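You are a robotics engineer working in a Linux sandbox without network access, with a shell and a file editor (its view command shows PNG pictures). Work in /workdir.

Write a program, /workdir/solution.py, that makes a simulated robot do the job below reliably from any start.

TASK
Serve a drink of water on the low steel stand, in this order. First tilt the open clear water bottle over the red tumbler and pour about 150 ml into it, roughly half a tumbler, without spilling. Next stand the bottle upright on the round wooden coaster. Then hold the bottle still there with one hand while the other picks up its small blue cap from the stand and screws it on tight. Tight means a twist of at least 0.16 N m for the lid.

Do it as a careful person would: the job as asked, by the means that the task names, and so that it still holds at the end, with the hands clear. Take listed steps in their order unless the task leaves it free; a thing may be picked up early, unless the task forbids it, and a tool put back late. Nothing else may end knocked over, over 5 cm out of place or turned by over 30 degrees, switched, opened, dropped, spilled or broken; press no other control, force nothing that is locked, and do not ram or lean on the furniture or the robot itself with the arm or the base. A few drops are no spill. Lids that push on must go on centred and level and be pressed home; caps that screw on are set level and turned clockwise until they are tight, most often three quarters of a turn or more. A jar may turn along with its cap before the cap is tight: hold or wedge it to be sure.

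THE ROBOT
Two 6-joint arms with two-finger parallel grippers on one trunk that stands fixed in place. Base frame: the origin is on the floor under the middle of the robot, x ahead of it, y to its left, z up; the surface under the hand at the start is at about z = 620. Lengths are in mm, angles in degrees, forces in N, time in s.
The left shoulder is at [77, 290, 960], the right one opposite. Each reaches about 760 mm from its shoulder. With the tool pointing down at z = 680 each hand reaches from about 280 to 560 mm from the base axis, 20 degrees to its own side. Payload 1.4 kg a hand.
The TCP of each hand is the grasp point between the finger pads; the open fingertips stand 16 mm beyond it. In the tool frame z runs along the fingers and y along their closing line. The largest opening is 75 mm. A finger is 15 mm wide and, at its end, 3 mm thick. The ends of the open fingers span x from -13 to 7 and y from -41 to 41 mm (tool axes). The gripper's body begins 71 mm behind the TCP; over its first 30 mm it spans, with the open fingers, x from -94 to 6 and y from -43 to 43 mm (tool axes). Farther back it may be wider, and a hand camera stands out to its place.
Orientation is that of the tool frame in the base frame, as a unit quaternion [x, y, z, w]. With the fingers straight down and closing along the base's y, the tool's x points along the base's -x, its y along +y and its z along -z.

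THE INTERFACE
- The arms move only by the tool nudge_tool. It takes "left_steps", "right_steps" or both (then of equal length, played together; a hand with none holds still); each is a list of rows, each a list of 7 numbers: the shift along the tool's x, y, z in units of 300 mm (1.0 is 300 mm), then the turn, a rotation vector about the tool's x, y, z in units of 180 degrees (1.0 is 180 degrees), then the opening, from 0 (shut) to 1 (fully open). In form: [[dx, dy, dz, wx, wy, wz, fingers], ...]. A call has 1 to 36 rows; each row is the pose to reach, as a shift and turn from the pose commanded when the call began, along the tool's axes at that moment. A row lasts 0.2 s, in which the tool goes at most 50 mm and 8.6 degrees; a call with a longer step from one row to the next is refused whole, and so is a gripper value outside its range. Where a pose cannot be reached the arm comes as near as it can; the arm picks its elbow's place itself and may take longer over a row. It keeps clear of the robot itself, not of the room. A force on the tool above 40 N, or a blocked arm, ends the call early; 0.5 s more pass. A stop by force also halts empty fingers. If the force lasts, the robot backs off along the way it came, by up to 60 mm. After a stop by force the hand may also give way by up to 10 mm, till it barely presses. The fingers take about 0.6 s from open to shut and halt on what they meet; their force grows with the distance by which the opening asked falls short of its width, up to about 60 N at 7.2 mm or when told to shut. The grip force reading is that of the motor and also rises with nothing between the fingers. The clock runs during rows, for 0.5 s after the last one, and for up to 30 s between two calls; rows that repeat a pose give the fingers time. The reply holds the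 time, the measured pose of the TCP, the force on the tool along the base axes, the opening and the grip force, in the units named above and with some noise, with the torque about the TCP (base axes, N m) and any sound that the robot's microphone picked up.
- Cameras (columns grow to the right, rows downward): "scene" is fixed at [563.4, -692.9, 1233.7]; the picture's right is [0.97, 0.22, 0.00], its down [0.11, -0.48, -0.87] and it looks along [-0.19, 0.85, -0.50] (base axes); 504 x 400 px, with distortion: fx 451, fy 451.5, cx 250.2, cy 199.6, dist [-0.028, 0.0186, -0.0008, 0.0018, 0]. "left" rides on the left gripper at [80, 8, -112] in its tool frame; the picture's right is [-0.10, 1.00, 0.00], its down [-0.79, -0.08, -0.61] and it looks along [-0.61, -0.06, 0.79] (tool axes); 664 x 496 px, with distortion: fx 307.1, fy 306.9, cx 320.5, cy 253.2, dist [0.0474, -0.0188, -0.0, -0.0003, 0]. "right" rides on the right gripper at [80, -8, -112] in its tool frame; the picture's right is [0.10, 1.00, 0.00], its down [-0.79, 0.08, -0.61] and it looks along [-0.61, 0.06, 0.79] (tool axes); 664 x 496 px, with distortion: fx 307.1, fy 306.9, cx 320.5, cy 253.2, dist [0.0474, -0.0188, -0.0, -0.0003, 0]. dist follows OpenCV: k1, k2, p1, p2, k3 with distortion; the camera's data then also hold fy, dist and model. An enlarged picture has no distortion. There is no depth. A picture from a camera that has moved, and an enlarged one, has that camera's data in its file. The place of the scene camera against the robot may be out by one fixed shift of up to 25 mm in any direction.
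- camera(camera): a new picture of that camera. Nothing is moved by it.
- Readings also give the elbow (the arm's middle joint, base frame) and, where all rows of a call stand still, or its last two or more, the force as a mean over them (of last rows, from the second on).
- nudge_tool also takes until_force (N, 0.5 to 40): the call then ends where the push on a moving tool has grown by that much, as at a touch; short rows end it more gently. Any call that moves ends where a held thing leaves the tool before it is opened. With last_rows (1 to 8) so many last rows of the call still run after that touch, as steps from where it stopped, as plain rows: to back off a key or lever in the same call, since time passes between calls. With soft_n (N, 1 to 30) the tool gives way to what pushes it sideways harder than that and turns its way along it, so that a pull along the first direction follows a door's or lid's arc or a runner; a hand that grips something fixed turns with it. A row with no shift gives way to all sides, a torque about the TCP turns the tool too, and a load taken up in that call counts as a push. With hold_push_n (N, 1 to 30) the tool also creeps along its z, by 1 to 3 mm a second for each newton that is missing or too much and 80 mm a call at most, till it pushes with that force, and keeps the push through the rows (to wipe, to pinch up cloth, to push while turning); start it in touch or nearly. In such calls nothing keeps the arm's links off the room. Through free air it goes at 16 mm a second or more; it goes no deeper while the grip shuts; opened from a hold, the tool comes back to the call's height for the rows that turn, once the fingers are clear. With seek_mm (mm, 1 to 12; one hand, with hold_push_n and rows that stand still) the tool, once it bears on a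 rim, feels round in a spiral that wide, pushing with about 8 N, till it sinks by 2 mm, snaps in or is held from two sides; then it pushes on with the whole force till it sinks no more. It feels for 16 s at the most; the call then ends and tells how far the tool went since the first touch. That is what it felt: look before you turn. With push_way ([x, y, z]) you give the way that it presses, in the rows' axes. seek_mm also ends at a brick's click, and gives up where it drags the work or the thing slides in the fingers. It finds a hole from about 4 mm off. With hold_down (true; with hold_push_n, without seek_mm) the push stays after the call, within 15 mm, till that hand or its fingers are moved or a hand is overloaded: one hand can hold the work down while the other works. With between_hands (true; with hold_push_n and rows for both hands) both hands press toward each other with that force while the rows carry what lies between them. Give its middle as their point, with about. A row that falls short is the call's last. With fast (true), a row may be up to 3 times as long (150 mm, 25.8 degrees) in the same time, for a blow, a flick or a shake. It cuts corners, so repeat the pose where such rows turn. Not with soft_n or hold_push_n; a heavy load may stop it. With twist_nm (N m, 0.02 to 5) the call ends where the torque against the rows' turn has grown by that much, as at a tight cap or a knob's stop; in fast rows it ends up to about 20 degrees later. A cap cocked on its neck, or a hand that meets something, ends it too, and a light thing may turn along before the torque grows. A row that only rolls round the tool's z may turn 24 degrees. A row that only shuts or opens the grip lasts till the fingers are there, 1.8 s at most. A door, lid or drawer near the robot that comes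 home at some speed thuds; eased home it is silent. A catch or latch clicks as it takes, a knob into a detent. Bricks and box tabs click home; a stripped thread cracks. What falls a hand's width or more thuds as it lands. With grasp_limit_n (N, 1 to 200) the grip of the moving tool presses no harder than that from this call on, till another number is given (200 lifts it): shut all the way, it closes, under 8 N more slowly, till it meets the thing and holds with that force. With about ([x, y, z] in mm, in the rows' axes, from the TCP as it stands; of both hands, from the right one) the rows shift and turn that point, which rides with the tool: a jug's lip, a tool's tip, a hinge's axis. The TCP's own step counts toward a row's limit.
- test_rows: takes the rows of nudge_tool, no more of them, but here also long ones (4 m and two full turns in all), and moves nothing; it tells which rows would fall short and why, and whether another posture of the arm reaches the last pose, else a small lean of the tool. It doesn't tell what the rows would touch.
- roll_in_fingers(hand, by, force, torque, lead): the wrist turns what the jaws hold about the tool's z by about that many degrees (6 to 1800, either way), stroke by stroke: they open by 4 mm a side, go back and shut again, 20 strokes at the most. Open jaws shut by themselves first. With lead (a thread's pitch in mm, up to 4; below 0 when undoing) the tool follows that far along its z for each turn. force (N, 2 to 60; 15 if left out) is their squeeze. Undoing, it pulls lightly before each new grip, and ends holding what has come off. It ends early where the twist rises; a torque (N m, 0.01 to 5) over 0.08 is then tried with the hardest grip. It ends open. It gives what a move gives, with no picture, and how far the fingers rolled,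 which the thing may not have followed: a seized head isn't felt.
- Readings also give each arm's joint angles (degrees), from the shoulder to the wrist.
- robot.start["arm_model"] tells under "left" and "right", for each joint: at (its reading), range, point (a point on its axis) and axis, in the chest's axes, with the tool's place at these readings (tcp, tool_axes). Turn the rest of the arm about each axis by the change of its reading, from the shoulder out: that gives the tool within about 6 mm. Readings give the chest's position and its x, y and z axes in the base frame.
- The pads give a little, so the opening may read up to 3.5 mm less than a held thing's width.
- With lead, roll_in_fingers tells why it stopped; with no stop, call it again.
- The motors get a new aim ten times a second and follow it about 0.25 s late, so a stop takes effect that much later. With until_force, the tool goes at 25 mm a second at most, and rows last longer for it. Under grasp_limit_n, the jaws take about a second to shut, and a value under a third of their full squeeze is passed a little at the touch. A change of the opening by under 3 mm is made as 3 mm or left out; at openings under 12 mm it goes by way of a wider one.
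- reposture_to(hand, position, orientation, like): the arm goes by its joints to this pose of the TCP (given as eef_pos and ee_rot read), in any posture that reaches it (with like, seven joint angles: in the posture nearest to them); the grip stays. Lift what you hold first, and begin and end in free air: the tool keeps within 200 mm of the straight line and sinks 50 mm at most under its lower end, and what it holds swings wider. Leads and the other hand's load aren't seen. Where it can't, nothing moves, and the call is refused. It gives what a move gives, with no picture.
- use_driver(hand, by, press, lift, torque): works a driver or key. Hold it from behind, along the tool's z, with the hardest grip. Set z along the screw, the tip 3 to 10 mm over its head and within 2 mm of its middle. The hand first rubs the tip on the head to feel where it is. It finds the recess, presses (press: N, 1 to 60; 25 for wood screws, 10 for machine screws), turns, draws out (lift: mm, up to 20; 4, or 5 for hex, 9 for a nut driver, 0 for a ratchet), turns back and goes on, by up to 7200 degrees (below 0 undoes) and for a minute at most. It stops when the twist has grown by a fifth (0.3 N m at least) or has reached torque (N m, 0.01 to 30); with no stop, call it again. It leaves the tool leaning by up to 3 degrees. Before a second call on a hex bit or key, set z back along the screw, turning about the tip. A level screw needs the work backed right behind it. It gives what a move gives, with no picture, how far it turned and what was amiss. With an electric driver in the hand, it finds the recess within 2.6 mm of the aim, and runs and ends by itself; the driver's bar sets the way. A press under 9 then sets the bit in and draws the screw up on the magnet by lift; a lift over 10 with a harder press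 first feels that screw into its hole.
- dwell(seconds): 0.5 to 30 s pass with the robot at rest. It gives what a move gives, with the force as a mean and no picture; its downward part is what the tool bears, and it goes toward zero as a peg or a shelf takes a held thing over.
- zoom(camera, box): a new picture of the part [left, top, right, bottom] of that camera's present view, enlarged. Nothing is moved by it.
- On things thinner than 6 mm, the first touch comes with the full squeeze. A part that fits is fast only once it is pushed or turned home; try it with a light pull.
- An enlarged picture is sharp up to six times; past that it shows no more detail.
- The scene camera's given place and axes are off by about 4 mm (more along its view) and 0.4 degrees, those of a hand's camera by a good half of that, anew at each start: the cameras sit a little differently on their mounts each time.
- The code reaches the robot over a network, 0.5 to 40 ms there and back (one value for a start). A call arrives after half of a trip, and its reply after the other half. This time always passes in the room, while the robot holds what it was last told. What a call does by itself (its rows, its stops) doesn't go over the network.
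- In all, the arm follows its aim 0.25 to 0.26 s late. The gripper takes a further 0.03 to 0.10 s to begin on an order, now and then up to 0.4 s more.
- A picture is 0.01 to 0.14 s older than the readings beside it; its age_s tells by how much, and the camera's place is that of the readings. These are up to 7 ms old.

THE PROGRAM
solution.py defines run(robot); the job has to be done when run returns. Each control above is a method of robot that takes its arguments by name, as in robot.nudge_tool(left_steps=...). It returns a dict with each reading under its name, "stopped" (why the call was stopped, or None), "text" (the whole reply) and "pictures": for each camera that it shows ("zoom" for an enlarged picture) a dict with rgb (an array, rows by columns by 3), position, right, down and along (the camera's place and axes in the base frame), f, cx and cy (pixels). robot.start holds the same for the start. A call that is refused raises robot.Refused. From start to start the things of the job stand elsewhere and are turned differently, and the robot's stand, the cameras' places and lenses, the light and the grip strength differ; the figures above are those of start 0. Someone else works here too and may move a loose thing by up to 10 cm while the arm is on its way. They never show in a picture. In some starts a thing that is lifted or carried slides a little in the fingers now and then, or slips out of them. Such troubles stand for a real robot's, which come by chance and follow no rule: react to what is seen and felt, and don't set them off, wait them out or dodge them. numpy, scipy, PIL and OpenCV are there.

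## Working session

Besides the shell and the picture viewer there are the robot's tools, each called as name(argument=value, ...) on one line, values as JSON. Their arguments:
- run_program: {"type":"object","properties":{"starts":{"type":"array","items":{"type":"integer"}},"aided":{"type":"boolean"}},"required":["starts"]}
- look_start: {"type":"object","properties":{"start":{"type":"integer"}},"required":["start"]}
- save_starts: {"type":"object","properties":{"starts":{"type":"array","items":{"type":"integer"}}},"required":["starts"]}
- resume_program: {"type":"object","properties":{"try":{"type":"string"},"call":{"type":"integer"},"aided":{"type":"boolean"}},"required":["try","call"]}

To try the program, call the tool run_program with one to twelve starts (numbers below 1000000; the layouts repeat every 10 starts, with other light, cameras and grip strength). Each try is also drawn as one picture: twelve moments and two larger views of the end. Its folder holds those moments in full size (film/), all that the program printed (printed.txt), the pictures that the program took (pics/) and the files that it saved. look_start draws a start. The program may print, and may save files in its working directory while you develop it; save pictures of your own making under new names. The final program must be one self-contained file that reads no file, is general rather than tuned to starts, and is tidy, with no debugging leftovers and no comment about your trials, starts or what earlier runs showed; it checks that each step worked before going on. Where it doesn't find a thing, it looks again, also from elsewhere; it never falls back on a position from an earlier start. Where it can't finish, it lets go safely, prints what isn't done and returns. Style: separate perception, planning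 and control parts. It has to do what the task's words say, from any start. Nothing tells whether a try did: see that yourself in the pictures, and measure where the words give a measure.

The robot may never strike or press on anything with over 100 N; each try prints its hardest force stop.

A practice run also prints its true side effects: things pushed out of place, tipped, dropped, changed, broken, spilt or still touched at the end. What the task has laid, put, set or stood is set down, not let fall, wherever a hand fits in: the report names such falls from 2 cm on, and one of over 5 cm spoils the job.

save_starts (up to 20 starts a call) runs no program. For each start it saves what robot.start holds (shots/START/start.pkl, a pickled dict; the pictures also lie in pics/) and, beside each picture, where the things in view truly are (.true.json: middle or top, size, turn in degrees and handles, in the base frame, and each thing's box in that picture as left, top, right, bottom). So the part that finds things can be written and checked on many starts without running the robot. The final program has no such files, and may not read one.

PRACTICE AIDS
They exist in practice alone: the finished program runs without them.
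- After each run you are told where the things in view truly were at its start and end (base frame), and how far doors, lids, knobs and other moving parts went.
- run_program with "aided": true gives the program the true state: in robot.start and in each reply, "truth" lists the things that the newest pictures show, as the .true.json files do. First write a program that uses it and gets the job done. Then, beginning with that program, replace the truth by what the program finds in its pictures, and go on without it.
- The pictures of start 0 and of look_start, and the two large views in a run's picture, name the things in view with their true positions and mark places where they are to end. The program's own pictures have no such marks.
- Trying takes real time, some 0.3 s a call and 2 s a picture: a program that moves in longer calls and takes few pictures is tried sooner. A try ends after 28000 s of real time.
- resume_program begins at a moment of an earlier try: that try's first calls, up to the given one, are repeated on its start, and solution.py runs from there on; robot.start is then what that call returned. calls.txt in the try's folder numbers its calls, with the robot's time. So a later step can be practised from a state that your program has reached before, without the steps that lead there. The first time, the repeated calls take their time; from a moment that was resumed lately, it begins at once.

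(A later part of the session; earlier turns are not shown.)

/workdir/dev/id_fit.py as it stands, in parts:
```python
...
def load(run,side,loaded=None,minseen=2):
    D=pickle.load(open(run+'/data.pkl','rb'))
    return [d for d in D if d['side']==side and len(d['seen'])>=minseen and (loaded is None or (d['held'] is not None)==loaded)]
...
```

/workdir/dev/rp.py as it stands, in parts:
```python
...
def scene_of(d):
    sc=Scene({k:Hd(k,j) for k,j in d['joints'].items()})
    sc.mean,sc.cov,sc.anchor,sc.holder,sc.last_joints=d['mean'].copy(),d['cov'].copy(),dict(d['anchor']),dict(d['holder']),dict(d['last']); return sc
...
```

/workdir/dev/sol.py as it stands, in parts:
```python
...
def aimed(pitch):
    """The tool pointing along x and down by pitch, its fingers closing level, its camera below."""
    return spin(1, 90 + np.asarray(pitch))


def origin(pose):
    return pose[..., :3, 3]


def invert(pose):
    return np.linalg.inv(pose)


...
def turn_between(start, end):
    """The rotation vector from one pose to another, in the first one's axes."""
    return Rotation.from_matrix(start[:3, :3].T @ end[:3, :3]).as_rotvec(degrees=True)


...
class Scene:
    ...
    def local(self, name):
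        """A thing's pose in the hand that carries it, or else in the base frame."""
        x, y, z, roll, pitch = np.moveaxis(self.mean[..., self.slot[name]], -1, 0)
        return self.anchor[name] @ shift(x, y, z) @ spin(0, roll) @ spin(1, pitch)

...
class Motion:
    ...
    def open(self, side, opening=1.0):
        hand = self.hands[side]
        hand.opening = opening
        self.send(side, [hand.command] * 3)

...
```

View /tmp/m1.png

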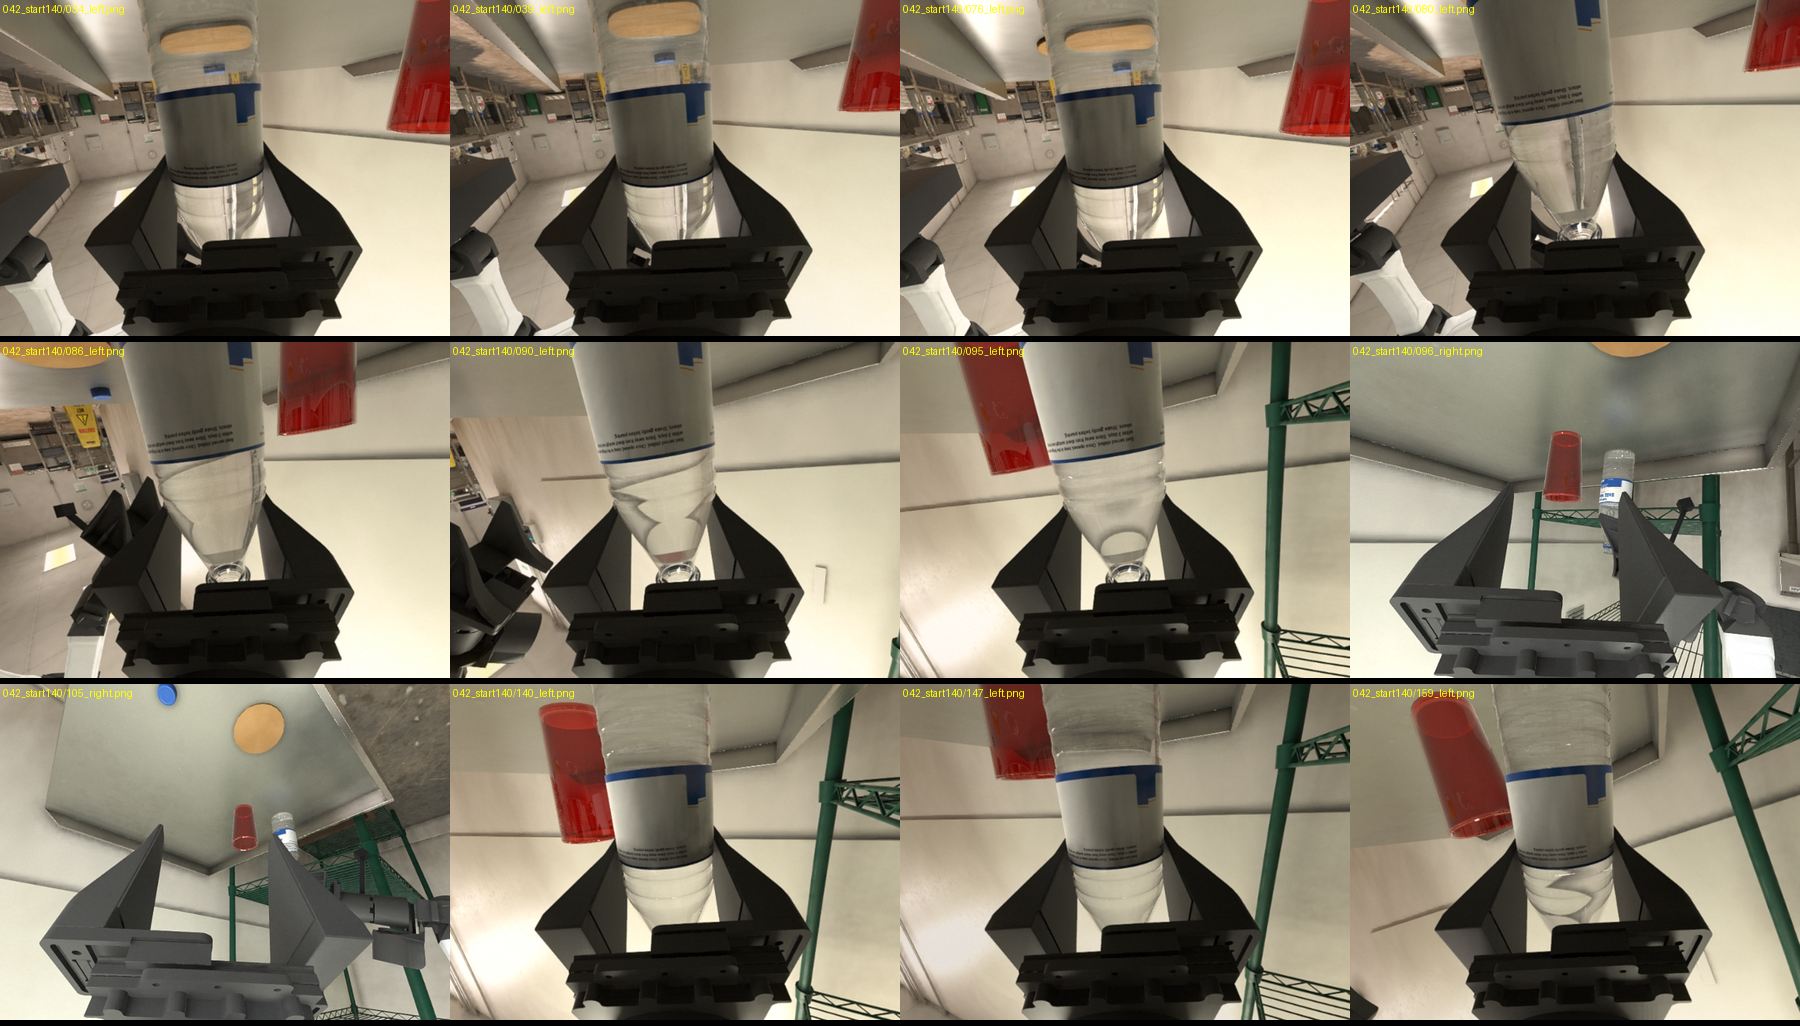

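```bash
cd /workdir/dev; python3 - <<'E'
from rp import *
import glob
for r in sorted(glob.glob('../runs/03[5-9]_*')+glob.glob('../runs/04[01]_*')):
    tr=[];es=[];le=[]
    for f in sorted(glob.glob(r+'/look_*.pkl')):
        d=pickle.load(open(f,'rb'))
        if d['holder'].get('bottle')!='left' or d['side']!='left' or 'bottle' not in d['truth']: continue
        sc=scene_of(d); g=invert(sc.local('bottle')); es.append(origin(g)); le.append(turn_between(aimed(20),g))
    if es:
        es=np.array(es); le=np.array(le); print(r[8:],len(es),'min',es.min(0).round(),'max',es.max(0).round(),'turn',np.abs(le-le[0]).max(0).round())
E
grep -h "  look#[0-9]* l .*miss:.*bot" ../runs/03[5-9]_*/log.txt ../runs/04[01]_*/log.txt | wc -l;  grep "  look#[0-9]* l .*miss:.*bot" ../runs/03[5-9]_*/log.txt ../runs/04[01]_*/log.txt | grep -v 039_start2 | cut -c9-100
```

```text
035_start12 11 min [ -4.   1. 104.] max [ -2.   3. 106.] turn [0. 1. 1.]
035_start14 12 min [ -3.  -1. 107.] max [ -2.   1. 109.] turn [0. 1. 1.]
035_start16 11 min [ -5.  -1. 107.] max [ -2.   2. 108.] turn [0. 0. 0.]
035_start19 11 min [ -4.  -0. 107.] max [ -2.   1. 110.] turn [0. 2. 0.]
035_start3 11 min [ -4.  -1. 103.] max [ -1.  -0. 105.] turn [0. 1. 1.]
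035_start5 11 min [ -4.   1. 107.] max [ -1.   2. 109.] turn [0. 1. 1.]
035_start8 11 min [ -4.  -2. 107.] max [ -2.   1. 109.] turn [0. 1. 1.]
037_start21 23 min [ -6.  -1. 103.] max [ -3.   0. 106.] turn [0. 1. 0.]
037_start22 24 min [ -5.  -0. 102.] max [ -1.   1. 105.] turn [0. 1. 0.]
037_start23 22 min [ -4.  -1. 106.] max [ -2.   1. 107.] turn [0. 1. 1.]
037_start24 25 min [ -3.   0. 103.] max [  2.   2. 107.] turn [0. 4. 0.]
037_start25 23 min [ -5.  -2. 107.] max [ -2.   2. 108.] turn [0. 3. 1.]
037_start26 24 min [ -4.  -2. 104.] max [ -1.  -1. 107.] turn [0. 1. 0.]
037_start27 23 min [ -3.  -1. 107.] max [ -0.   3. 111.] turn [0. 1. 0.]
037_start28 22 min [ -4.   1. 106.] max [ -2.   3. 108.] turn [0. 1. 1.]
037_start29 39 min [ -3.  -1. 106.] max [ -2.   1. 118.] turn [0. 5. 1.]
037_start30 23 min [ -4.  -1. 107.] max [  1.  -1. 114.] turn [0. 2. 1.]
038_start31 23 min [ -4.  -1. 106.] max [ -1.   2. 108.] turn [0. 1. 0.]
038_start32 23 min [ -5.  -2. 104.] max [ -3.   1. 106.] turn [0. 1. 0.]
038_start33 22 min [ -5.  -1. 104.] max [ -2.   1. 107.] turn [0. 1. 1.]
038_start34 23 min [ -3.   1. 107.] max [ -1.   3. 108.] turn [0. 1. 1.]
038_start35 23 min [ -4.  -1. 107.] max [ -2.   1. 108.] turn [0. 1. 1.]
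038_start36 24 min [ -3.  -0. 106.] max [  0.   2. 107.] turn [0. 1. 0.]
039_start0 26 min [ -5.  -3. 107.] max [ -1.  -1. 119.] turn [0. 8. 1.]
039_start1 27 min [ -4.  -1. 107.] max [ -2.   0. 109.] turn [0. 1. 0.]
039_start3 23 min [ -4.  -1. 105.] max [ -1.   1. 107.] turn [0. 1. 1.]
039_start4 25 min [ -3.  -1. 107.] max [ -1.   1. 108.] turn [0. 1. 0.]
039_start5 25 min [ -3.   0. 107.] max [ -1.   1. 110.] turn [0. 1. 0.]
040_start1 25 min [ -5.  -2. 106.] max [ -2.  -0. 109.] turn [0. 1. 0.]
040_start3 27 min [ -4.   0. 121.] max [ -2.   2. 126.] turn [0. 2. 1.]
040_start5 28 min [ -4.   1. 116.] max [ -3.   2. 118.] turn [0. 1. 1.]
041_start7 30 min [ -4.  -2. 107.] max [ -1.   1. 115.] turn [0. 2. 1.]
041_start8 30 min [ -3.  -1. 106.] max [ -2.   2. 107.] turn [0. 1. 0.]
041_start9 25 min [ -4.  -1. 107.] max [ -1.   1. 108.] turn [0. 1. 1.]
22
039_start1/log.txt:   12   look#8 l tum[ 3  4 -1] miss:coa,bot,cap [0.9 0.6 2.2] [-0.1  0.1]
039_start3/log.txt:   15   look#12 l coa[ 6 -1  0] tum[5 3 0] miss:bot,cap [ 0.2 -1.6 -3.6] 
```

```bash
cd /workdir; wc -l src/*.py; cat src/a_base.py src/b_perception.py
```

```text
  202 src/a_base.py
  512 src/b_perception.py
   91 src/c_gauge.py
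  285 src/d_planning.py
  154 src/e_control.py
  481 src/f_job.py
 1725 total
"""Serve a drink of water: pour into the tumbler, stand the bottle on the coaster, screw its cap on.

The left hand handles the bottle. The right hand watches it with its camera and then fits the cap.
The parts: geometry, perception (Scene, Eyes, Gauge), planning (Planner), control (Hand, Motion), and the job.
Lengths are in mm, angles in degrees, forces in N, torques in N m; poses are 4 x 4 matrices.
"""
from collections import namedtuple
from contextlib import contextmanager, suppress
from copy import copy
from functools import partial, reduce
from itertools import product

import cv2
import numpy as np
from scipy.linalg import block_diag
from scipy.ndimage import gaussian_filter
from scipy.spatial import cKDTree
from scipy.spatial.transform import Rotation

TABLE = 620.0       # the stand's top
COASTER_TOP = TABLE + 4.5
BOTTLE_HEIGHT = 213.0
MOUTH = 210.3       # the height on the bottle at which the cap rests before it slips over the neck
TUMBLER_HEIGHT = 114.5
SERVING_ML = 150.0
SIDES = ("left", "right")
THINGS = ("coaster", "tumbler", "bottle", "cap")


class Trouble(Exception):
    """A step did not go as it should."""


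# ======================================================================================
# Geometry (the functions broadcast over leading axes)
# ======================================================================================

def spin(axis, angle):
    """A turn about coordinate axis 0, 1 or 2."""
    angle = np.radians(angle)
    pose = np.tile(np.eye(4), np.shape(angle) + (1, 1))
    i, j = (axis + 1) % 3, (axis + 2) % 3
    pose[..., i, i] = pose[..., j, j] = np.cos(angle)
    pose[..., j, i] = np.sin(angle)
    pose[..., i, j] = -np.sin(angle)
    return pose


def shift(x=0.0, y=0.0, z=0.0):
    x, y, z = np.broadcast_arrays(x, y, z)
    pose = np.tile(np.eye(4), x.shape + (1, 1))
    pose[..., 0, 3], pose[..., 1, 3], pose[..., 2, 3] = x, y, z
    return pose


def frame(position, turn=(0.0, 0.0, 0.0)):
    """A pose from a position and a rotation vector."""
    pose = shift(*np.moveaxis(np.asarray(position, float), -1, 0))
    pose[..., :3, :3] = Rotation.from_rotvec(turn, degrees=True).as_matrix()
    return pose


def aimed(pitch):
    """The tool pointing along x and down by pitch, its fingers closing level, its camera below."""
    return spin(1, 90 + np.asarray(pitch))


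def origin(pose):
    return pose[..., :3, 3]


def invert(pose):
    return np.linalg.inv(pose)


def transform(pose, points):
    return np.asarray(points) @ np.swapaxes(pose[..., :3, :3], -1, -2) + pose[..., None, :3, 3]


def turn_between(start, end):
    """The rotation vector from one pose to another, in the first one's axes."""
    return Rotation.from_matrix(start[:3, :3].T @ end[:3, :3]).as_rotvec(degrees=True)


def steps_between(start, end, millimetres, degrees):
    """How many steps of this size lead from one pose to another."""
    return max(length(origin(end) - origin(start)) / millimetres, length(turn_between(start, end)) / degrees)


def close(one, other, millimetres, degrees):
    return steps_between(one, other, millimetres, degrees) < 1


def blend(start, end, fractions):
    """Poses on the straight way from one pose to another."""
    fractions = np.asarray(fractions)[:, None]
    poses = np.tile(np.eye(4), (len(fractions), 1, 1))
    turns = Rotation.from_rotvec(fractions * turn_between(start, end), degrees=True)
    poses[:, :3, :3] = start[:3, :3] @ turns.as_matrix()
    poses[:, :3, 3] = origin(start) + fractions * (origin(end) - origin(start))
    return poses


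def eased(count):
    """Fractions of a way that starts and ends gently."""
    u = np.arange(1, count + 1) / count
    return u * u * (3 - 2 * u)


def length(vector):
    return np.linalg.norm(vector, axis=-1)


def unit(vector):
    return vector / (length(vector)[..., None] + 1e-12)


def bearing(vector):
    return np.degrees(np.arctan2(vector[..., 1], vector[..., 0]))


def lean(pose):
    """How far the pose's z axis is off the vertical."""
    return np.degrees(np.arccos(np.clip(pose[2, 2], -1, 1)))


def circle(radius, height, angles):
    a = np.radians(angles)
    return np.stack(np.broadcast_arrays(radius * np.cos(a), radius * np.sin(a), height), -1)


def grid(*axes):
    """Every combination of the given values, as one flat array for each axis."""
    return [values.ravel() for values in np.meshgrid(*axes, indexing="ij")]


class Arm:
    """Closed-form kinematics of one arm, for the six joints that move."""

    LIMITS = np.array([[-148, 173], [-88, 118], [24, 175], [-88, 88], [2, 178], [-118, 118]], float)
    SHOULDER_OUT, UPPER, FORE, FORE_UP, WRIST = 20.0, 264.0, 245.0, 60.0, 74.0
    TOOL = np.array([44.0, 0.0, 166.3])

    def __init__(self, side):
        self.sign = 1 if side == "left" else -1
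        self.base = np.array([60.0, 300.0 * self.sign, 960.0])

    def links(self, joints):
        """Poses of the elbow, the wrist's first joint, the wrist's centre and the tool."""
        q = np.moveaxis(np.asarray(joints, float), -1, 0)
        shoulder = shift(*self.base) @ spin(2, -self.sign * q[0]) @ shift(x=self.SHOULDER_OUT)
        elbow = shoulder @ spin(1, q[1]) @ shift(z=self.UPPER) @ spin(1, q[2] - 90)
        wrist = elbow @ shift(x=self.FORE, z=self.FORE_UP) @ spin(1, q[3])
        centre = wrist @ shift(x=self.WRIST) @ spin(2, self.sign * (q[4] - 90))
        tool = centre @ spin(0, -self.sign * q[5]) @ spin(1, 90) @ shift(*self.TOOL)
        return elbow, wrist, centre, tool

    def forward(self, joints):
        return self.links(joints)[-1]

    def inverse(self, pose):
        """Joint angles for a tool pose; out of reach, the elbow comes out beyond its limit."""
        reach = origin(pose) - pose[..., :3, :3] @ self.TOOL - self.base
        swing = bearing(reach)
        m = spin(2, -swing) @ pose @ spin(1, -90)
        yaw = np.arcsin(np.clip(m[..., 1, 0], -1, 1))
        pitch = np.arctan2(-m[..., 2, 0], m[..., 0, 0])
        roll = np.arctan2(-m[..., 1, 2], m[..., 1, 1])
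        out = length(reach[..., :2]) - self.SHOULDER_OUT - self.WRIST * np.cos(pitch)
        up = reach[..., 2] + self.WRIST * np.sin(pitch)
        span, fore = np.hypot(out, up), np.hypot(self.FORE, self.FORE_UP)
        bend = np.arccos(np.clip((self.UPPER ** 2 + span ** 2 - fore ** 2) / (2 * self.UPPER * span), -1, 1))
        upper = np.pi / 2 - np.arctan2(up, out) - bend
        forearm = np.arctan2(self.FORE_UP, self.FORE) - np.arctan2(
            up - self.UPPER * np.cos(upper), out - self.UPPER * np.sin(upper))
        return np.degrees(np.stack([
            -self.sign * np.radians(swing), upper, forearm - upper + np.pi / 2, pitch - forearm,
            self.sign * yaw + np.pi / 2, -self.sign * roll], -1))

    def within_limits(self, joints):
        """The nearest posture that the joints allow; the elbow's neighbours make up for a bend that it must keep."""
        low, high = self.LIMITS[:, 0] + 1, self.LIMITS[:, 1] - 1
        return np.clip(joints + np.maximum(low - joints, 0)[..., 2:3] * (0, -0.5, 1, -0.5, 0, 0), low, high)

    def margin(self, joints):
        """Degrees left to the nearest joint limit."""
        return np.minimum(joints - self.LIMITS[:, 0], self.LIMITS[:, 1] - joints).min(-1)

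    def spare_reach(self, joints):
        """Millimetres left until the arm is stretched out."""
        fore = np.hypot(self.FORE, self.FORE_UP)
        bend = np.radians(joints[..., 2]) - np.arctan2(self.FORE_UP, self.FORE)
        return self.UPPER + fore - np.hypot(self.UPPER + fore * np.cos(bend), fore * np.sin(bend))

    def jacobian(self, joints):
        """The tool's shift (3 rows) and turn (3 rows) in base axes for a degree of each joint."""
        poses = self.forward(joints + 0.01 * np.vstack([np.zeros(6), np.eye(6)]))
        skew = poses[1:, :3, :3] @ poses[0, :3, :3].T
        turns = np.degrees([skew[:, 2, 1], skew[:, 0, 2], skew[:, 1, 0]])
        return np.vstack([(origin(poses[1:]) - origin(poses[0])).T, turns]) / 0.01


# ======================================================================================
# Perception
# ======================================================================================

# Every thing is round, and is known by coloured parts made of circles (radius, height). A part's outline
# is its whole "hull", the hull's "wall" without the top, the near half of a "ring", its two "sides", the near
# "lower" or "upper" edge of a band, or a "far" rim. Its colour shows at each of the insets (mm inside the
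# outline) and not at the outset, and drops across the outline by at least contrast.
Part = namedtuple("Part", "kind colour circles insets outset contrast")
CAP = [(15.75, 0.3), (15.5, 11.2), (14.5, 12.8)]
RING = [(15.2, 196.2), (15.3, 199.9)]
SHAPES = {
    "tumbler": [Part("lower", "red", [(27.8, -0.5)], [3.0], 3.0, 0.1),
                Part("far", "red", [(35.4, TUMBLER_HEIGHT)], [3.0], 3.0, 0.1),
                Part("sides", "red", [(26.6, 12.0), (32.6, 105.0)], [4.0], 4.0, 0.06)],
    "coaster": [Part("hull", "wood", [(47.6, 0.0), (47.7, 4.5)], [7.0], 7.0, 0.06)],
    "cap": [Part("hull", "blue", CAP, [2.4], 2.5, 0.08)],
    "bottle": [Part("ring", "blue", RING, [1.2], 2.5, 0.05),
               Part("lower", "blue", [(32.3, 62.2)], [1.2], 2.5, 0.05),
               Part("upper", "blue", [(32.2, 111.1)], [1.2], 2.5, 0.05)],
}
# From close by, where only a thin gap parts the cap from the ring on the bottle's neck.
AT_NECK = {"cap": [Part("wall", "blue", CAP, [1.3], 0.8, 0.06)],
           "bottle": [Part("ring", "blue", RING, [1.3], 0.8, 0.05)]}
# The stronger and the weaker channel of a colour, and the contrasts at which it begins and is sure.
COLOURS = {"blue": (2, 1, 0.035, 0.125), "red": (0, 1, 0.08, 0.23), "wood": (1, 2, 0.06, 0.14)}
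# Enlarged pictures that show a thing well: the height on its axis and half the size of each.
CLOSE_UPS = {"tumbler": [(57, 75)], "coaster": [(2, 55)], "cap": [(6, 25)], "bottle": [(85, 45), (200, 25)]}

Offset = namedtuple("Offset", "nearer aside up")


class View:
    """A picture from a hand's camera."""

    BORDER = 220

    def __init__(self, picture, side, tool_reading):
        self.side = side
        self.image = cv2.GaussianBlur(picture["rgb"].astype(np.float32), (0, 0), 0.6)
        self.size = np.array(self.image.shape[1::-1])
        self.focal = np.array([picture["f"], picture.get("fy", picture["f"])], float)
        self.centre = np.array([picture["cx"], picture["cy"]]) - 0.5
        self.distortion = picture.get("dist", np.zeros(5))
        axes = Rotation.from_matrix(np.transpose([picture["right"], picture["down"], picture["along"]]))
        self.mount = invert(tool_reading) @ frame(picture["position"], axes.as_rotvec(degrees=True))
        self.contrast, self.likeness = {}, {}
        for colour, (strong, weak, _, _) in COLOURS.items():
            a, b = self.image[..., strong], self.image[..., weak]
            self.contrast[colour] = (a - b) / (a + b + 16)
        for colour, (_, _, begins, sure) in COLOURS.items():
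            self.rate(colour, begins, sure)

    def rate(self, colour, begins, sure):
        """Give each pixel a likeness to the colour, from 0 to 1 between these two contrasts."""
        level = self.contrast[colour] - (colour == "red") * np.maximum(self.contrast["wood"], 0)
        level = level - np.median(level[::8, ::8]).clip(-0.08, 0.08)
        self.likeness[colour] = np.pad(np.interp(level, (begins, sure), (0, 1)).astype(np.float32), self.BORDER)

    def project(self, pose, points):
        """Pixels of points of a thing that has this pose in the camera's frame."""
        x, y, z = np.moveaxis(transform(pose, points), -1, 0)
        x, y = x / np.maximum(z, 1), y / np.maximum(z, 1)
        r2 = np.minimum(x * x + y * y, 3)
        k1, k2, p1, p2, k3 = self.distortion
        gain = 1 + r2 * (k1 + r2 * (k2 + r2 * k3))
        return self.centre + self.focal * np.stack([x * gain + 2 * p1 * x * y + p2 * (r2 + 2 * x * x),
                                                    y * gain + 2 * p2 * x * y + p1 * (r2 + 2 * y * y)], -1)

    def scale(self, pose, height):
        """Pixels to the mm at this height on a thing's axis."""
        return self.focal[0] / max(50, transform(pose, [(0, 0, height)])[0, 2])

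    def shows(self, pose, part, spare=0):
        """Whether a part is in the picture, and not seen from too far below."""
        middle = np.array([(0, 0, np.mean(part.circles, 0)[1])])
        pixel, to_eye = self.project(pose, middle)[0], unit(origin(invert(pose)) - middle[0])
        inside = np.all((pixel > -spare) & (pixel < self.size + spare))
        return inside and transform(pose, middle)[0, 2] > 50 and to_eye[2] > -0.62

    @staticmethod
    def sample(layer, pixels):
        """A layer's values at a table of pixels; NaN outside the picture."""
        pixels = pixels.astype(np.float32)
        return cv2.remap(layer, pixels[..., 0], pixels[..., 1], cv2.INTER_LINEAR,
                         borderMode=cv2.BORDER_CONSTANT, borderValue=[np.nan] * 4)


def outline(view, pose, part, count):
    """Points on a part's outline: in the thing's frame, as pixels, and their outward normals."""
    eye = origin(invert(pose))
    radius, height = part.circles[0]
    near_half = np.degrees(np.arccos(min(1, radius / length(eye[:2]))))
    if part.kind in ("hull", "wall", "ring"):
        corners = np.vstack([circle(r, z, bearing(eye) + np.arange(0, 360, 5)) for r, z in part.circles])
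        flat = view.project(pose, corners)
        hull = cv2.convexHull(flat.astype(np.float32), returnPoints=False)[:, 0]
        hull = np.append(hull, hull[0])
        way = np.append(0, np.cumsum(length(np.diff(flat[hull], axis=0)) + 1e-9))
        at = (np.arange(count) + 0.5) / count * way[-1]
        points = np.stack([np.interp(at, way, corners[hull, k]) for k in range(3)], -1)
        onward = corners[hull[np.searchsorted(way, at)]]
        outside = 2 * points - corners.mean(0)
        if part.kind != "hull":
            kept = points[:, :2] @ unit(eye[:2]) > -7 if part.kind == "ring" else points[:, 2] < part.circles[1][1]
            points, onward, outside = points[kept], onward[kept], outside[kept]
    elif part.kind == "sides":
        radii, heights = np.linspace(*part.circles, count // 4).T
        points = np.vstack([circle(radii, heights, bearing(eye) + k * near_half) for k in (-1, 1)])
        onward, outside = points * (1.002, 1.002, 1) + (0, 0, 1), points * (1.1, 1.1, 1)
    else:
        middle, half = (180, 80) if part.kind == "far" else (0, 0.93 * near_half)
        angles = bearing(eye) + middle + np.linspace(-half, half, count // 2)
        points, onward = circle(radius, height, angles), circle(radius, height, angles + 0.5)
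        outside = points + (0, 0, -1 if part.kind == "lower" else 1)
< truncated lines 326-430 >
... spin(0, roll) @ spin(1, pitch)

    def pose(self, name):
        return self.tool(self.holder[name]) @ self.local(name) if name in self.holder else self.local(name)

    def foot(self, name):
        return origin(self.pose(name))

    def camera(self, view):
        return self.tool(view.side) @ view.mount @ frame(*np.split(self.error(view.side, self.CAMERA), 2, -1))

    def in_view(self, view, name):
        return invert(self.camera(view)) @ self.pose(name)

    def standing(self):
        return [name for name in self.anchor if name not in self.holder]

    def carried(self, side):
        return next((name for name, holder in self.holder.items() if holder == side), None)

    def put(self, name, anchor, spread=STANDING, holder=None):
        """Begin a thing's estimate anew."""
        slot = self.slot[name]
        self.anchor[name] = anchor
        self.holder.pop(name, None)
        if holder:
            self.holder[name] = holder
        self.mean[slot] = self.cov[slot, :] = self.cov[:, slot] = 0
        self.loosen(name, spread)

    def save(self):
        return self.mean.copy(), self.cov.copy(), dict(self.anchor)

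    def restore(self, saved):
        self.mean, self.cov, self.anchor = saved

    def attach(self, name, side):
        """From now on the thing rides in this hand, its x axis the way the hand came."""
        tool = self.tool(side)
        upright = shift(*self.foot(name)) @ spin(2, bearing(tool[:3, 2]))
        self.put(name, invert(tool) @ upright, self.IN_FINGERS, side)

    def stand(self, name, height, doubt):
        """From now on the thing stands at this height, within about doubt mm of where it is."""
        self.put(name, shift(*self.foot(name)[:2], height), (doubt, doubt, *self.STANDING[2:]))

    @contextmanager
    def supposing(self, name, place):
        """For planning ahead: the thing stands at this place or, with none, is gone."""
        anchor, holder = self.anchor, self.holder
        self.anchor, self.holder = ({key: value for key, value in table.items() if key != name}
                                    for table in (anchor, holder))
        if place is not None:
            self.anchor[name] = shift(*place)
        try:
            yield
        finally:
            self.anchor, self.holder = anchor, holder

    def loosen(self, name, spread):
        self.cov[self.slot[name], self.slot[name]] += np.square(spread)

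    def allow_for_motion(self):
        """The farther an arm has moved, the less is known of the play in its joints."""
        for side, hand in self.hands.items():
            kept, slot = 0.95 * np.exp(-length(hand.joints - self.last_joints[side]) / 30), self.slot[side][self.PLAY]
            self.last_joints[side] = hand.joints
            self.mean[slot] *= kept
            self.cov[slot, :] *= kept
            self.cov[:, slot] *= kept
            self.cov[slot, slot] += (1 - kept ** 2) * self.ARM[self.PLAY] ** 2

    def linearise(self, view, name, misfit):
        """The value of a misfit, which is a function of a thing's pose in a view, and its derivatives."""
        nudged = copy(self)
        nudged.mean = self.mean + 0.01 * np.eye(len(self.mean) + 1, len(self.mean), -1)
        values = misfit(nudged.in_view(view, name))
        return values[0], (values[1:] - values[0]).T / 0.01

    def surprise(self, view, name, misfit):
        """By how many standard deviations a sighting is off what is expected."""
        value, slopes = self.linearise(view, name, misfit)
        return np.sqrt(value @ np.linalg.solve(slopes @ self.cov @ slopes.T + np.eye(len(value)), value))

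    def fuse(self, view, name, misfit, prior=None, robust=False, alone=False):
        """Fit the estimate, or the thing's share alone, to a sighting, from a prior (mean and covariance)."""
        mean, cov = prior or (self.mean, self.cov)
        known, free = np.linalg.inv(cov), np.isin(range(len(mean)), self.slot[name]) | (not alone)
        for _ in range(3):
            value, slopes = self.linearise(view, name, misfit)
            weighted = (free * slopes).T * (0.3 / (1 + value ** 2) if robust else 1)
            self.cov = np.linalg.inv(known + weighted @ (free * slopes))
            self.mean = self.mean - self.cov @ (weighted @ value + known @ (self.mean - mean))


class Eyes:
    """Takes pictures with the hands' cameras and keeps the scene up to date."""

    PLAUSIBLE = 0.2     # the score that confirms a thing where it is expected
    CONVINCING = {"tumbler": 0.6, "coaster": 0.75, "cap": 0.8, "bottle": 0.5}   # and anywhere else
    PLACES = shift(*grid(np.arange(330, 850, 55), np.arange(-350, 450, 55), [TABLE]))

    def __init__(self, robot, scene):
        self.robot, self.scene = robot, scene
        self.wide = {}

    def picture(self, side, box=None):
        """A new picture, of the whole view or enlarged from this box in it."""
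        reply = self.robot.zoom(camera=side, box=box) if box else self.robot.camera(camera=side)
        view = View(reply["pictures"]["zoom" if box else side], side, self.scene.hands[side].pose)
        if not box:
            self.wide[side] = view
        return view

    def box_round(self, side, place, height, half):
        """The box round a point on the axis of a place, if it is in view and small enough to be worth enlarging."""
        view = self.wide[side]
        pose = invert(self.scene.camera(view)) @ place
        pixel = view.project(pose, [(0, 0, height)])[0]
        extent = view.size / view.size[1] * max(half * view.scale(pose, height), view.size[1] / 12)
        if extent[1] > 0.4 * view.size[1] or np.any((pixel < 0) | (pixel > view.size)):
            return None
        pixel = np.clip(pixel, extent, view.size - extent)
        return [int(edge) for edge in (*(pixel - extent), *(pixel + extent))]

    def close_up(self, side, place, height, half):
        box = self.box_round(side, place, height, half)
        return box and self.picture(side, box)

    def look(self, side, closely=(), names=THINGS, anywhere=()):
        """Look once for these things, for some closely or all over the stand; gives the names of those seen."""
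        scene = self.scene
        scene.allow_for_motion()
        if scene.carried(side) in names:
            scene.loosen(scene.carried(side), scene.IN_FINGERS)
        view = self.picture(side)
        return {name for name in names if self.locate(view, name, name in closely, name in anywhere)}

    def look_at_neck(self, seated=False):
        """Fit the cap and the ring on the bottle's neck in an enlarged picture from the right; None if it fails."""
        scene = self.scene
        view, before = self.close_up("right", scene.pose("cap"), -10, 42), scene.save()
        if view and self.fit_neck(view, seated):
            return self.cap_offset(origin(scene.camera(view)))
        scene.restore(before)
        return None

    def fit_neck(self, view, seated):
        """The cap is told from the ring, which is of the same blue, by its thickness.

        A seated cap hides the ring's ends, so the ring is then taken to be as far away as the cap.
        """
        def fit(name, likeness):
            view.likeness["blue"] = likeness
            score, marks = match(view, scene.in_view(view, name), AT_NECK[name], 17)
            if score > 0.6:
                scene.fuse(view, name, self.mark_misfit(view, name, marks, 0.3), alone=True)
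                self.refine([view], name, AT_NECK, (2, 2, 1.2, 0.7), alone=True)
            return score > 0.6

        scene = self.scene
        view.rate("blue", *np.percentile(view.contrast["blue"], 97) * np.array([0.3, 0.6]))
        blue, thick = view.likeness["blue"], int(6.5 * view.scale(scene.in_view(view, "cap"), 0)) | 1
        cap = cv2.morphologyEx(blue, cv2.MORPH_OPEN, cv2.getStructuringElement(cv2.MORPH_ELLIPSE, (thick, thick)))
        scene.put("cap", scene.local("cap"), (4, 3, 3, 1, 1), scene.holder.get("cap"))
        if not fit("cap", cap):
            return False
        foot = np.append(scene.foot("cap" if seated else "bottle")[:2], scene.foot("bottle")[2])
        facing = shift(*foot) @ spin(2, bearing(origin(scene.camera(view)) - foot))
        scene.put("bottle", facing, (0.1 if seated else 4, 4, 3, 0.1, 0.1))
        return fit("bottle", blue - cap)

    def cap_offset(self, eye):
        """The cap's near edge against the mouth's. Aside and up are as they appear, and so free of depth errors."""
        cap, foot = self.scene.pose("cap"), self.scene.foot("bottle")
        edge = transform(cap, [circle(*CAP[0], bearing(transform(invert(cap), [eye])[0]))])[0]
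        mouth = shift(*foot) @ spin(2, bearing(eye - foot)) @ shift(CAP[0][0], 0, MOUTH)
        eye, edge = transform(invert(mouth), [eye, edge])
        return Offset(edge[0], *(eye + (edge - eye) * eye[0] / (eye[0] - edge[0]))[1:])

    def locate(self, view, name, closely, anywhere):
        """Fit a thing where it is expected or, failing that, wherever it is found."""
        scene = self.scene
        for find, least in ((self.confirm, 0.15), (partial(self.search, anywhere=anywhere), 0.3)):
            before = scene.save()
            views = find(view, name)
            if views and closely:
                views += filter(None, [self.close_up(view.side, scene.pose(name), *aim) for aim in CLOSE_UPS[name]])
            if views and self.refine(views, name) >= least:
                if name not in scene.holder:
                    doubt = 0.3 + 0.005 * length(origin(scene.in_view(view, name)))
                    scene.loosen(name, (doubt, doubt, 0, 0, 0))
                return True
            scene.restore(before)
        return False

    def mark_misfit(self, view, name, marks, within=2.5):
        points, pixels = map(np.array, zip(*marks))
        noise = 1 + within * view.scale(self.scene.in_view(view, name), points[0, 2])
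        return lambda poses: (view.project(poses, points) - pixels).reshape(len(poses), -1) / noise

    def confirm(self, view, name):
        """Find a thing near where it is thought to be; gives the pictures that show it."""
        scene = self.scene
        if name not in scene.anchor:
            return []
        pose = scene.in_view(view, name)
        parts = [part for part in SHAPES[name] if view.shows(pose, part)]
        score, marks = match(view, pose, parts, 40) if parts else (0, [])
        if score < self.PLAUSIBLE or score < 0.6 and self.seen_nearby(view, name)[0] > score + 0.2:
            return []
        misfit = self.mark_misfit(view, name, marks)
        if scene.surprise(view, name, misfit) > 4:
            if scene.carried(view.side) != name or score < 0.35:
                return []
            scene.loosen(name, 4 * scene.IN_FINGERS)
        scene.fuse(view, name, misfit)
        return [view]

    def search(self, view, name, anywhere):
        """Find a standing thing round its old place, or anywhere on the stand."""
        scene = self.scene
        score, place, marks = self.best_place(view, name, self.PLACES) if anywhere else self.seen_nearby(view, name)
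        if name == "bottle" and anywhere and score > self.PLAUSIBLE:
            view = self.close_up(view.side, place, 120, 140) or view
            score, place, marks = self.best_place(view, name, self.PLACES)
        if score < self.CONVINCING[name]:
            return []
        scene.put(name, place)
        scene.fuse(view, name, self.mark_misfit(view, name, marks))
        return [view]

    def seen_nearby(self, view, name):
        """The best match within a push of a standing thing's old place, if it is more than convincing."""
        if name in self.scene.standing():
            foot = self.scene.foot(name)
            places = shift(*foot) @ shift(*grid(*2 * [np.arange(-110, 111, 44)]))
            score, place, marks = self.best_place(view, name, places, lambda at: length(origin(at) - foot) < 125)
            if score > self.CONVINCING[name] + 0.1:
                return score, place, marks
        return 0.0, None, None

    def best_place(self, view, name, places, allowed=lambda place: True):
        to_camera = invert(self.scene.camera(view))
        places = [place for place in places if view.shows(to_camera @ place, SHAPES[name][-1], 30)]
        rough = sorted((self.slide(view, name, place) for place in places), key=lambda found: -found[0])
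        better = [self.slide(view, name, place) for score, place, _ in rough[:8] if score > self.PLAUSIBLE]
        better = [found for found in better if allowed(found[1]) and not self.behind_bottle(view, name, found[1])]
        return max(better, key=lambda found: found[0], default=(0.0, None, None))

    def slide(self, view, name, place):
        """Match a thing round a place on the stand; gives the score, the better place and the marks."""
        to_camera = invert(self.scene.camera(view))
        score, marks = match(view, to_camera @ place, SHAPES[name], 35)
        if marks:
            points, pixels = map(np.array, zip(*marks))
            here, ahead, aside = view.project(to_camera @ shift([0, 1, 0], [0, 0, 1]) @ place, points).reshape(3, -1)
            step = np.linalg.lstsq(np.transpose([ahead - here, aside - here]), pixels.ravel() - here, rcond=None)[0]
            place = shift(*np.clip(step, -80, 80)) @ place
        return score, place, marks

    def behind_bottle(self, view, name, place):
        """Whether what looks like the cap at this place may be the blue of the bottle."""
        if name != "cap" or "bottle" not in self.scene.anchor:
            return False
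        eye = origin(self.scene.camera(view))
        axis = transform(self.scene.pose("bottle"), circle(0, np.linspace(50, 205, 12), 0))
        return length(np.cross(axis - eye, unit(origin(place) - eye))).min() < 38

    def refine(self, views, name, shapes=SHAPES, reaches=(12, 6, 2.5, 1.2), alone=False):
        """Fit a thing's outline to the edges in these pictures; gives the share of it that fitted."""
        scene = self.scene
        prior = scene.mean.copy(), scene.cov

        def misfit(poses):
            return np.hstack([((view.project(poses, points) - pixels) * normals).sum(-1)
                              for view, points, pixels, normals in edges])

        for reach in reaches:
            pose, edges, shares = scene.in_view(views[0], name), [], []
            for view, part in product(views, shapes[name]):
                if view.shows(pose, part, 20):
                    pixel_reach = max(1.5, reach * max(0.7, view.scale(pose, part.circles[0][1])))
                    points, pixels, normals, share = find_edges(view, pose, part, pixel_reach)
                    shares.append(share)
                    if len(points) >= 5:
                        edges.append((view, points, pixels, normals / max(0.5, 0.25 * pixel_reach)))
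            if not edges:
                return 0.0
            scene.fuse(views[0], name, misfit, prior, robust=True, alone=alone)
        return np.mean(shares)
```

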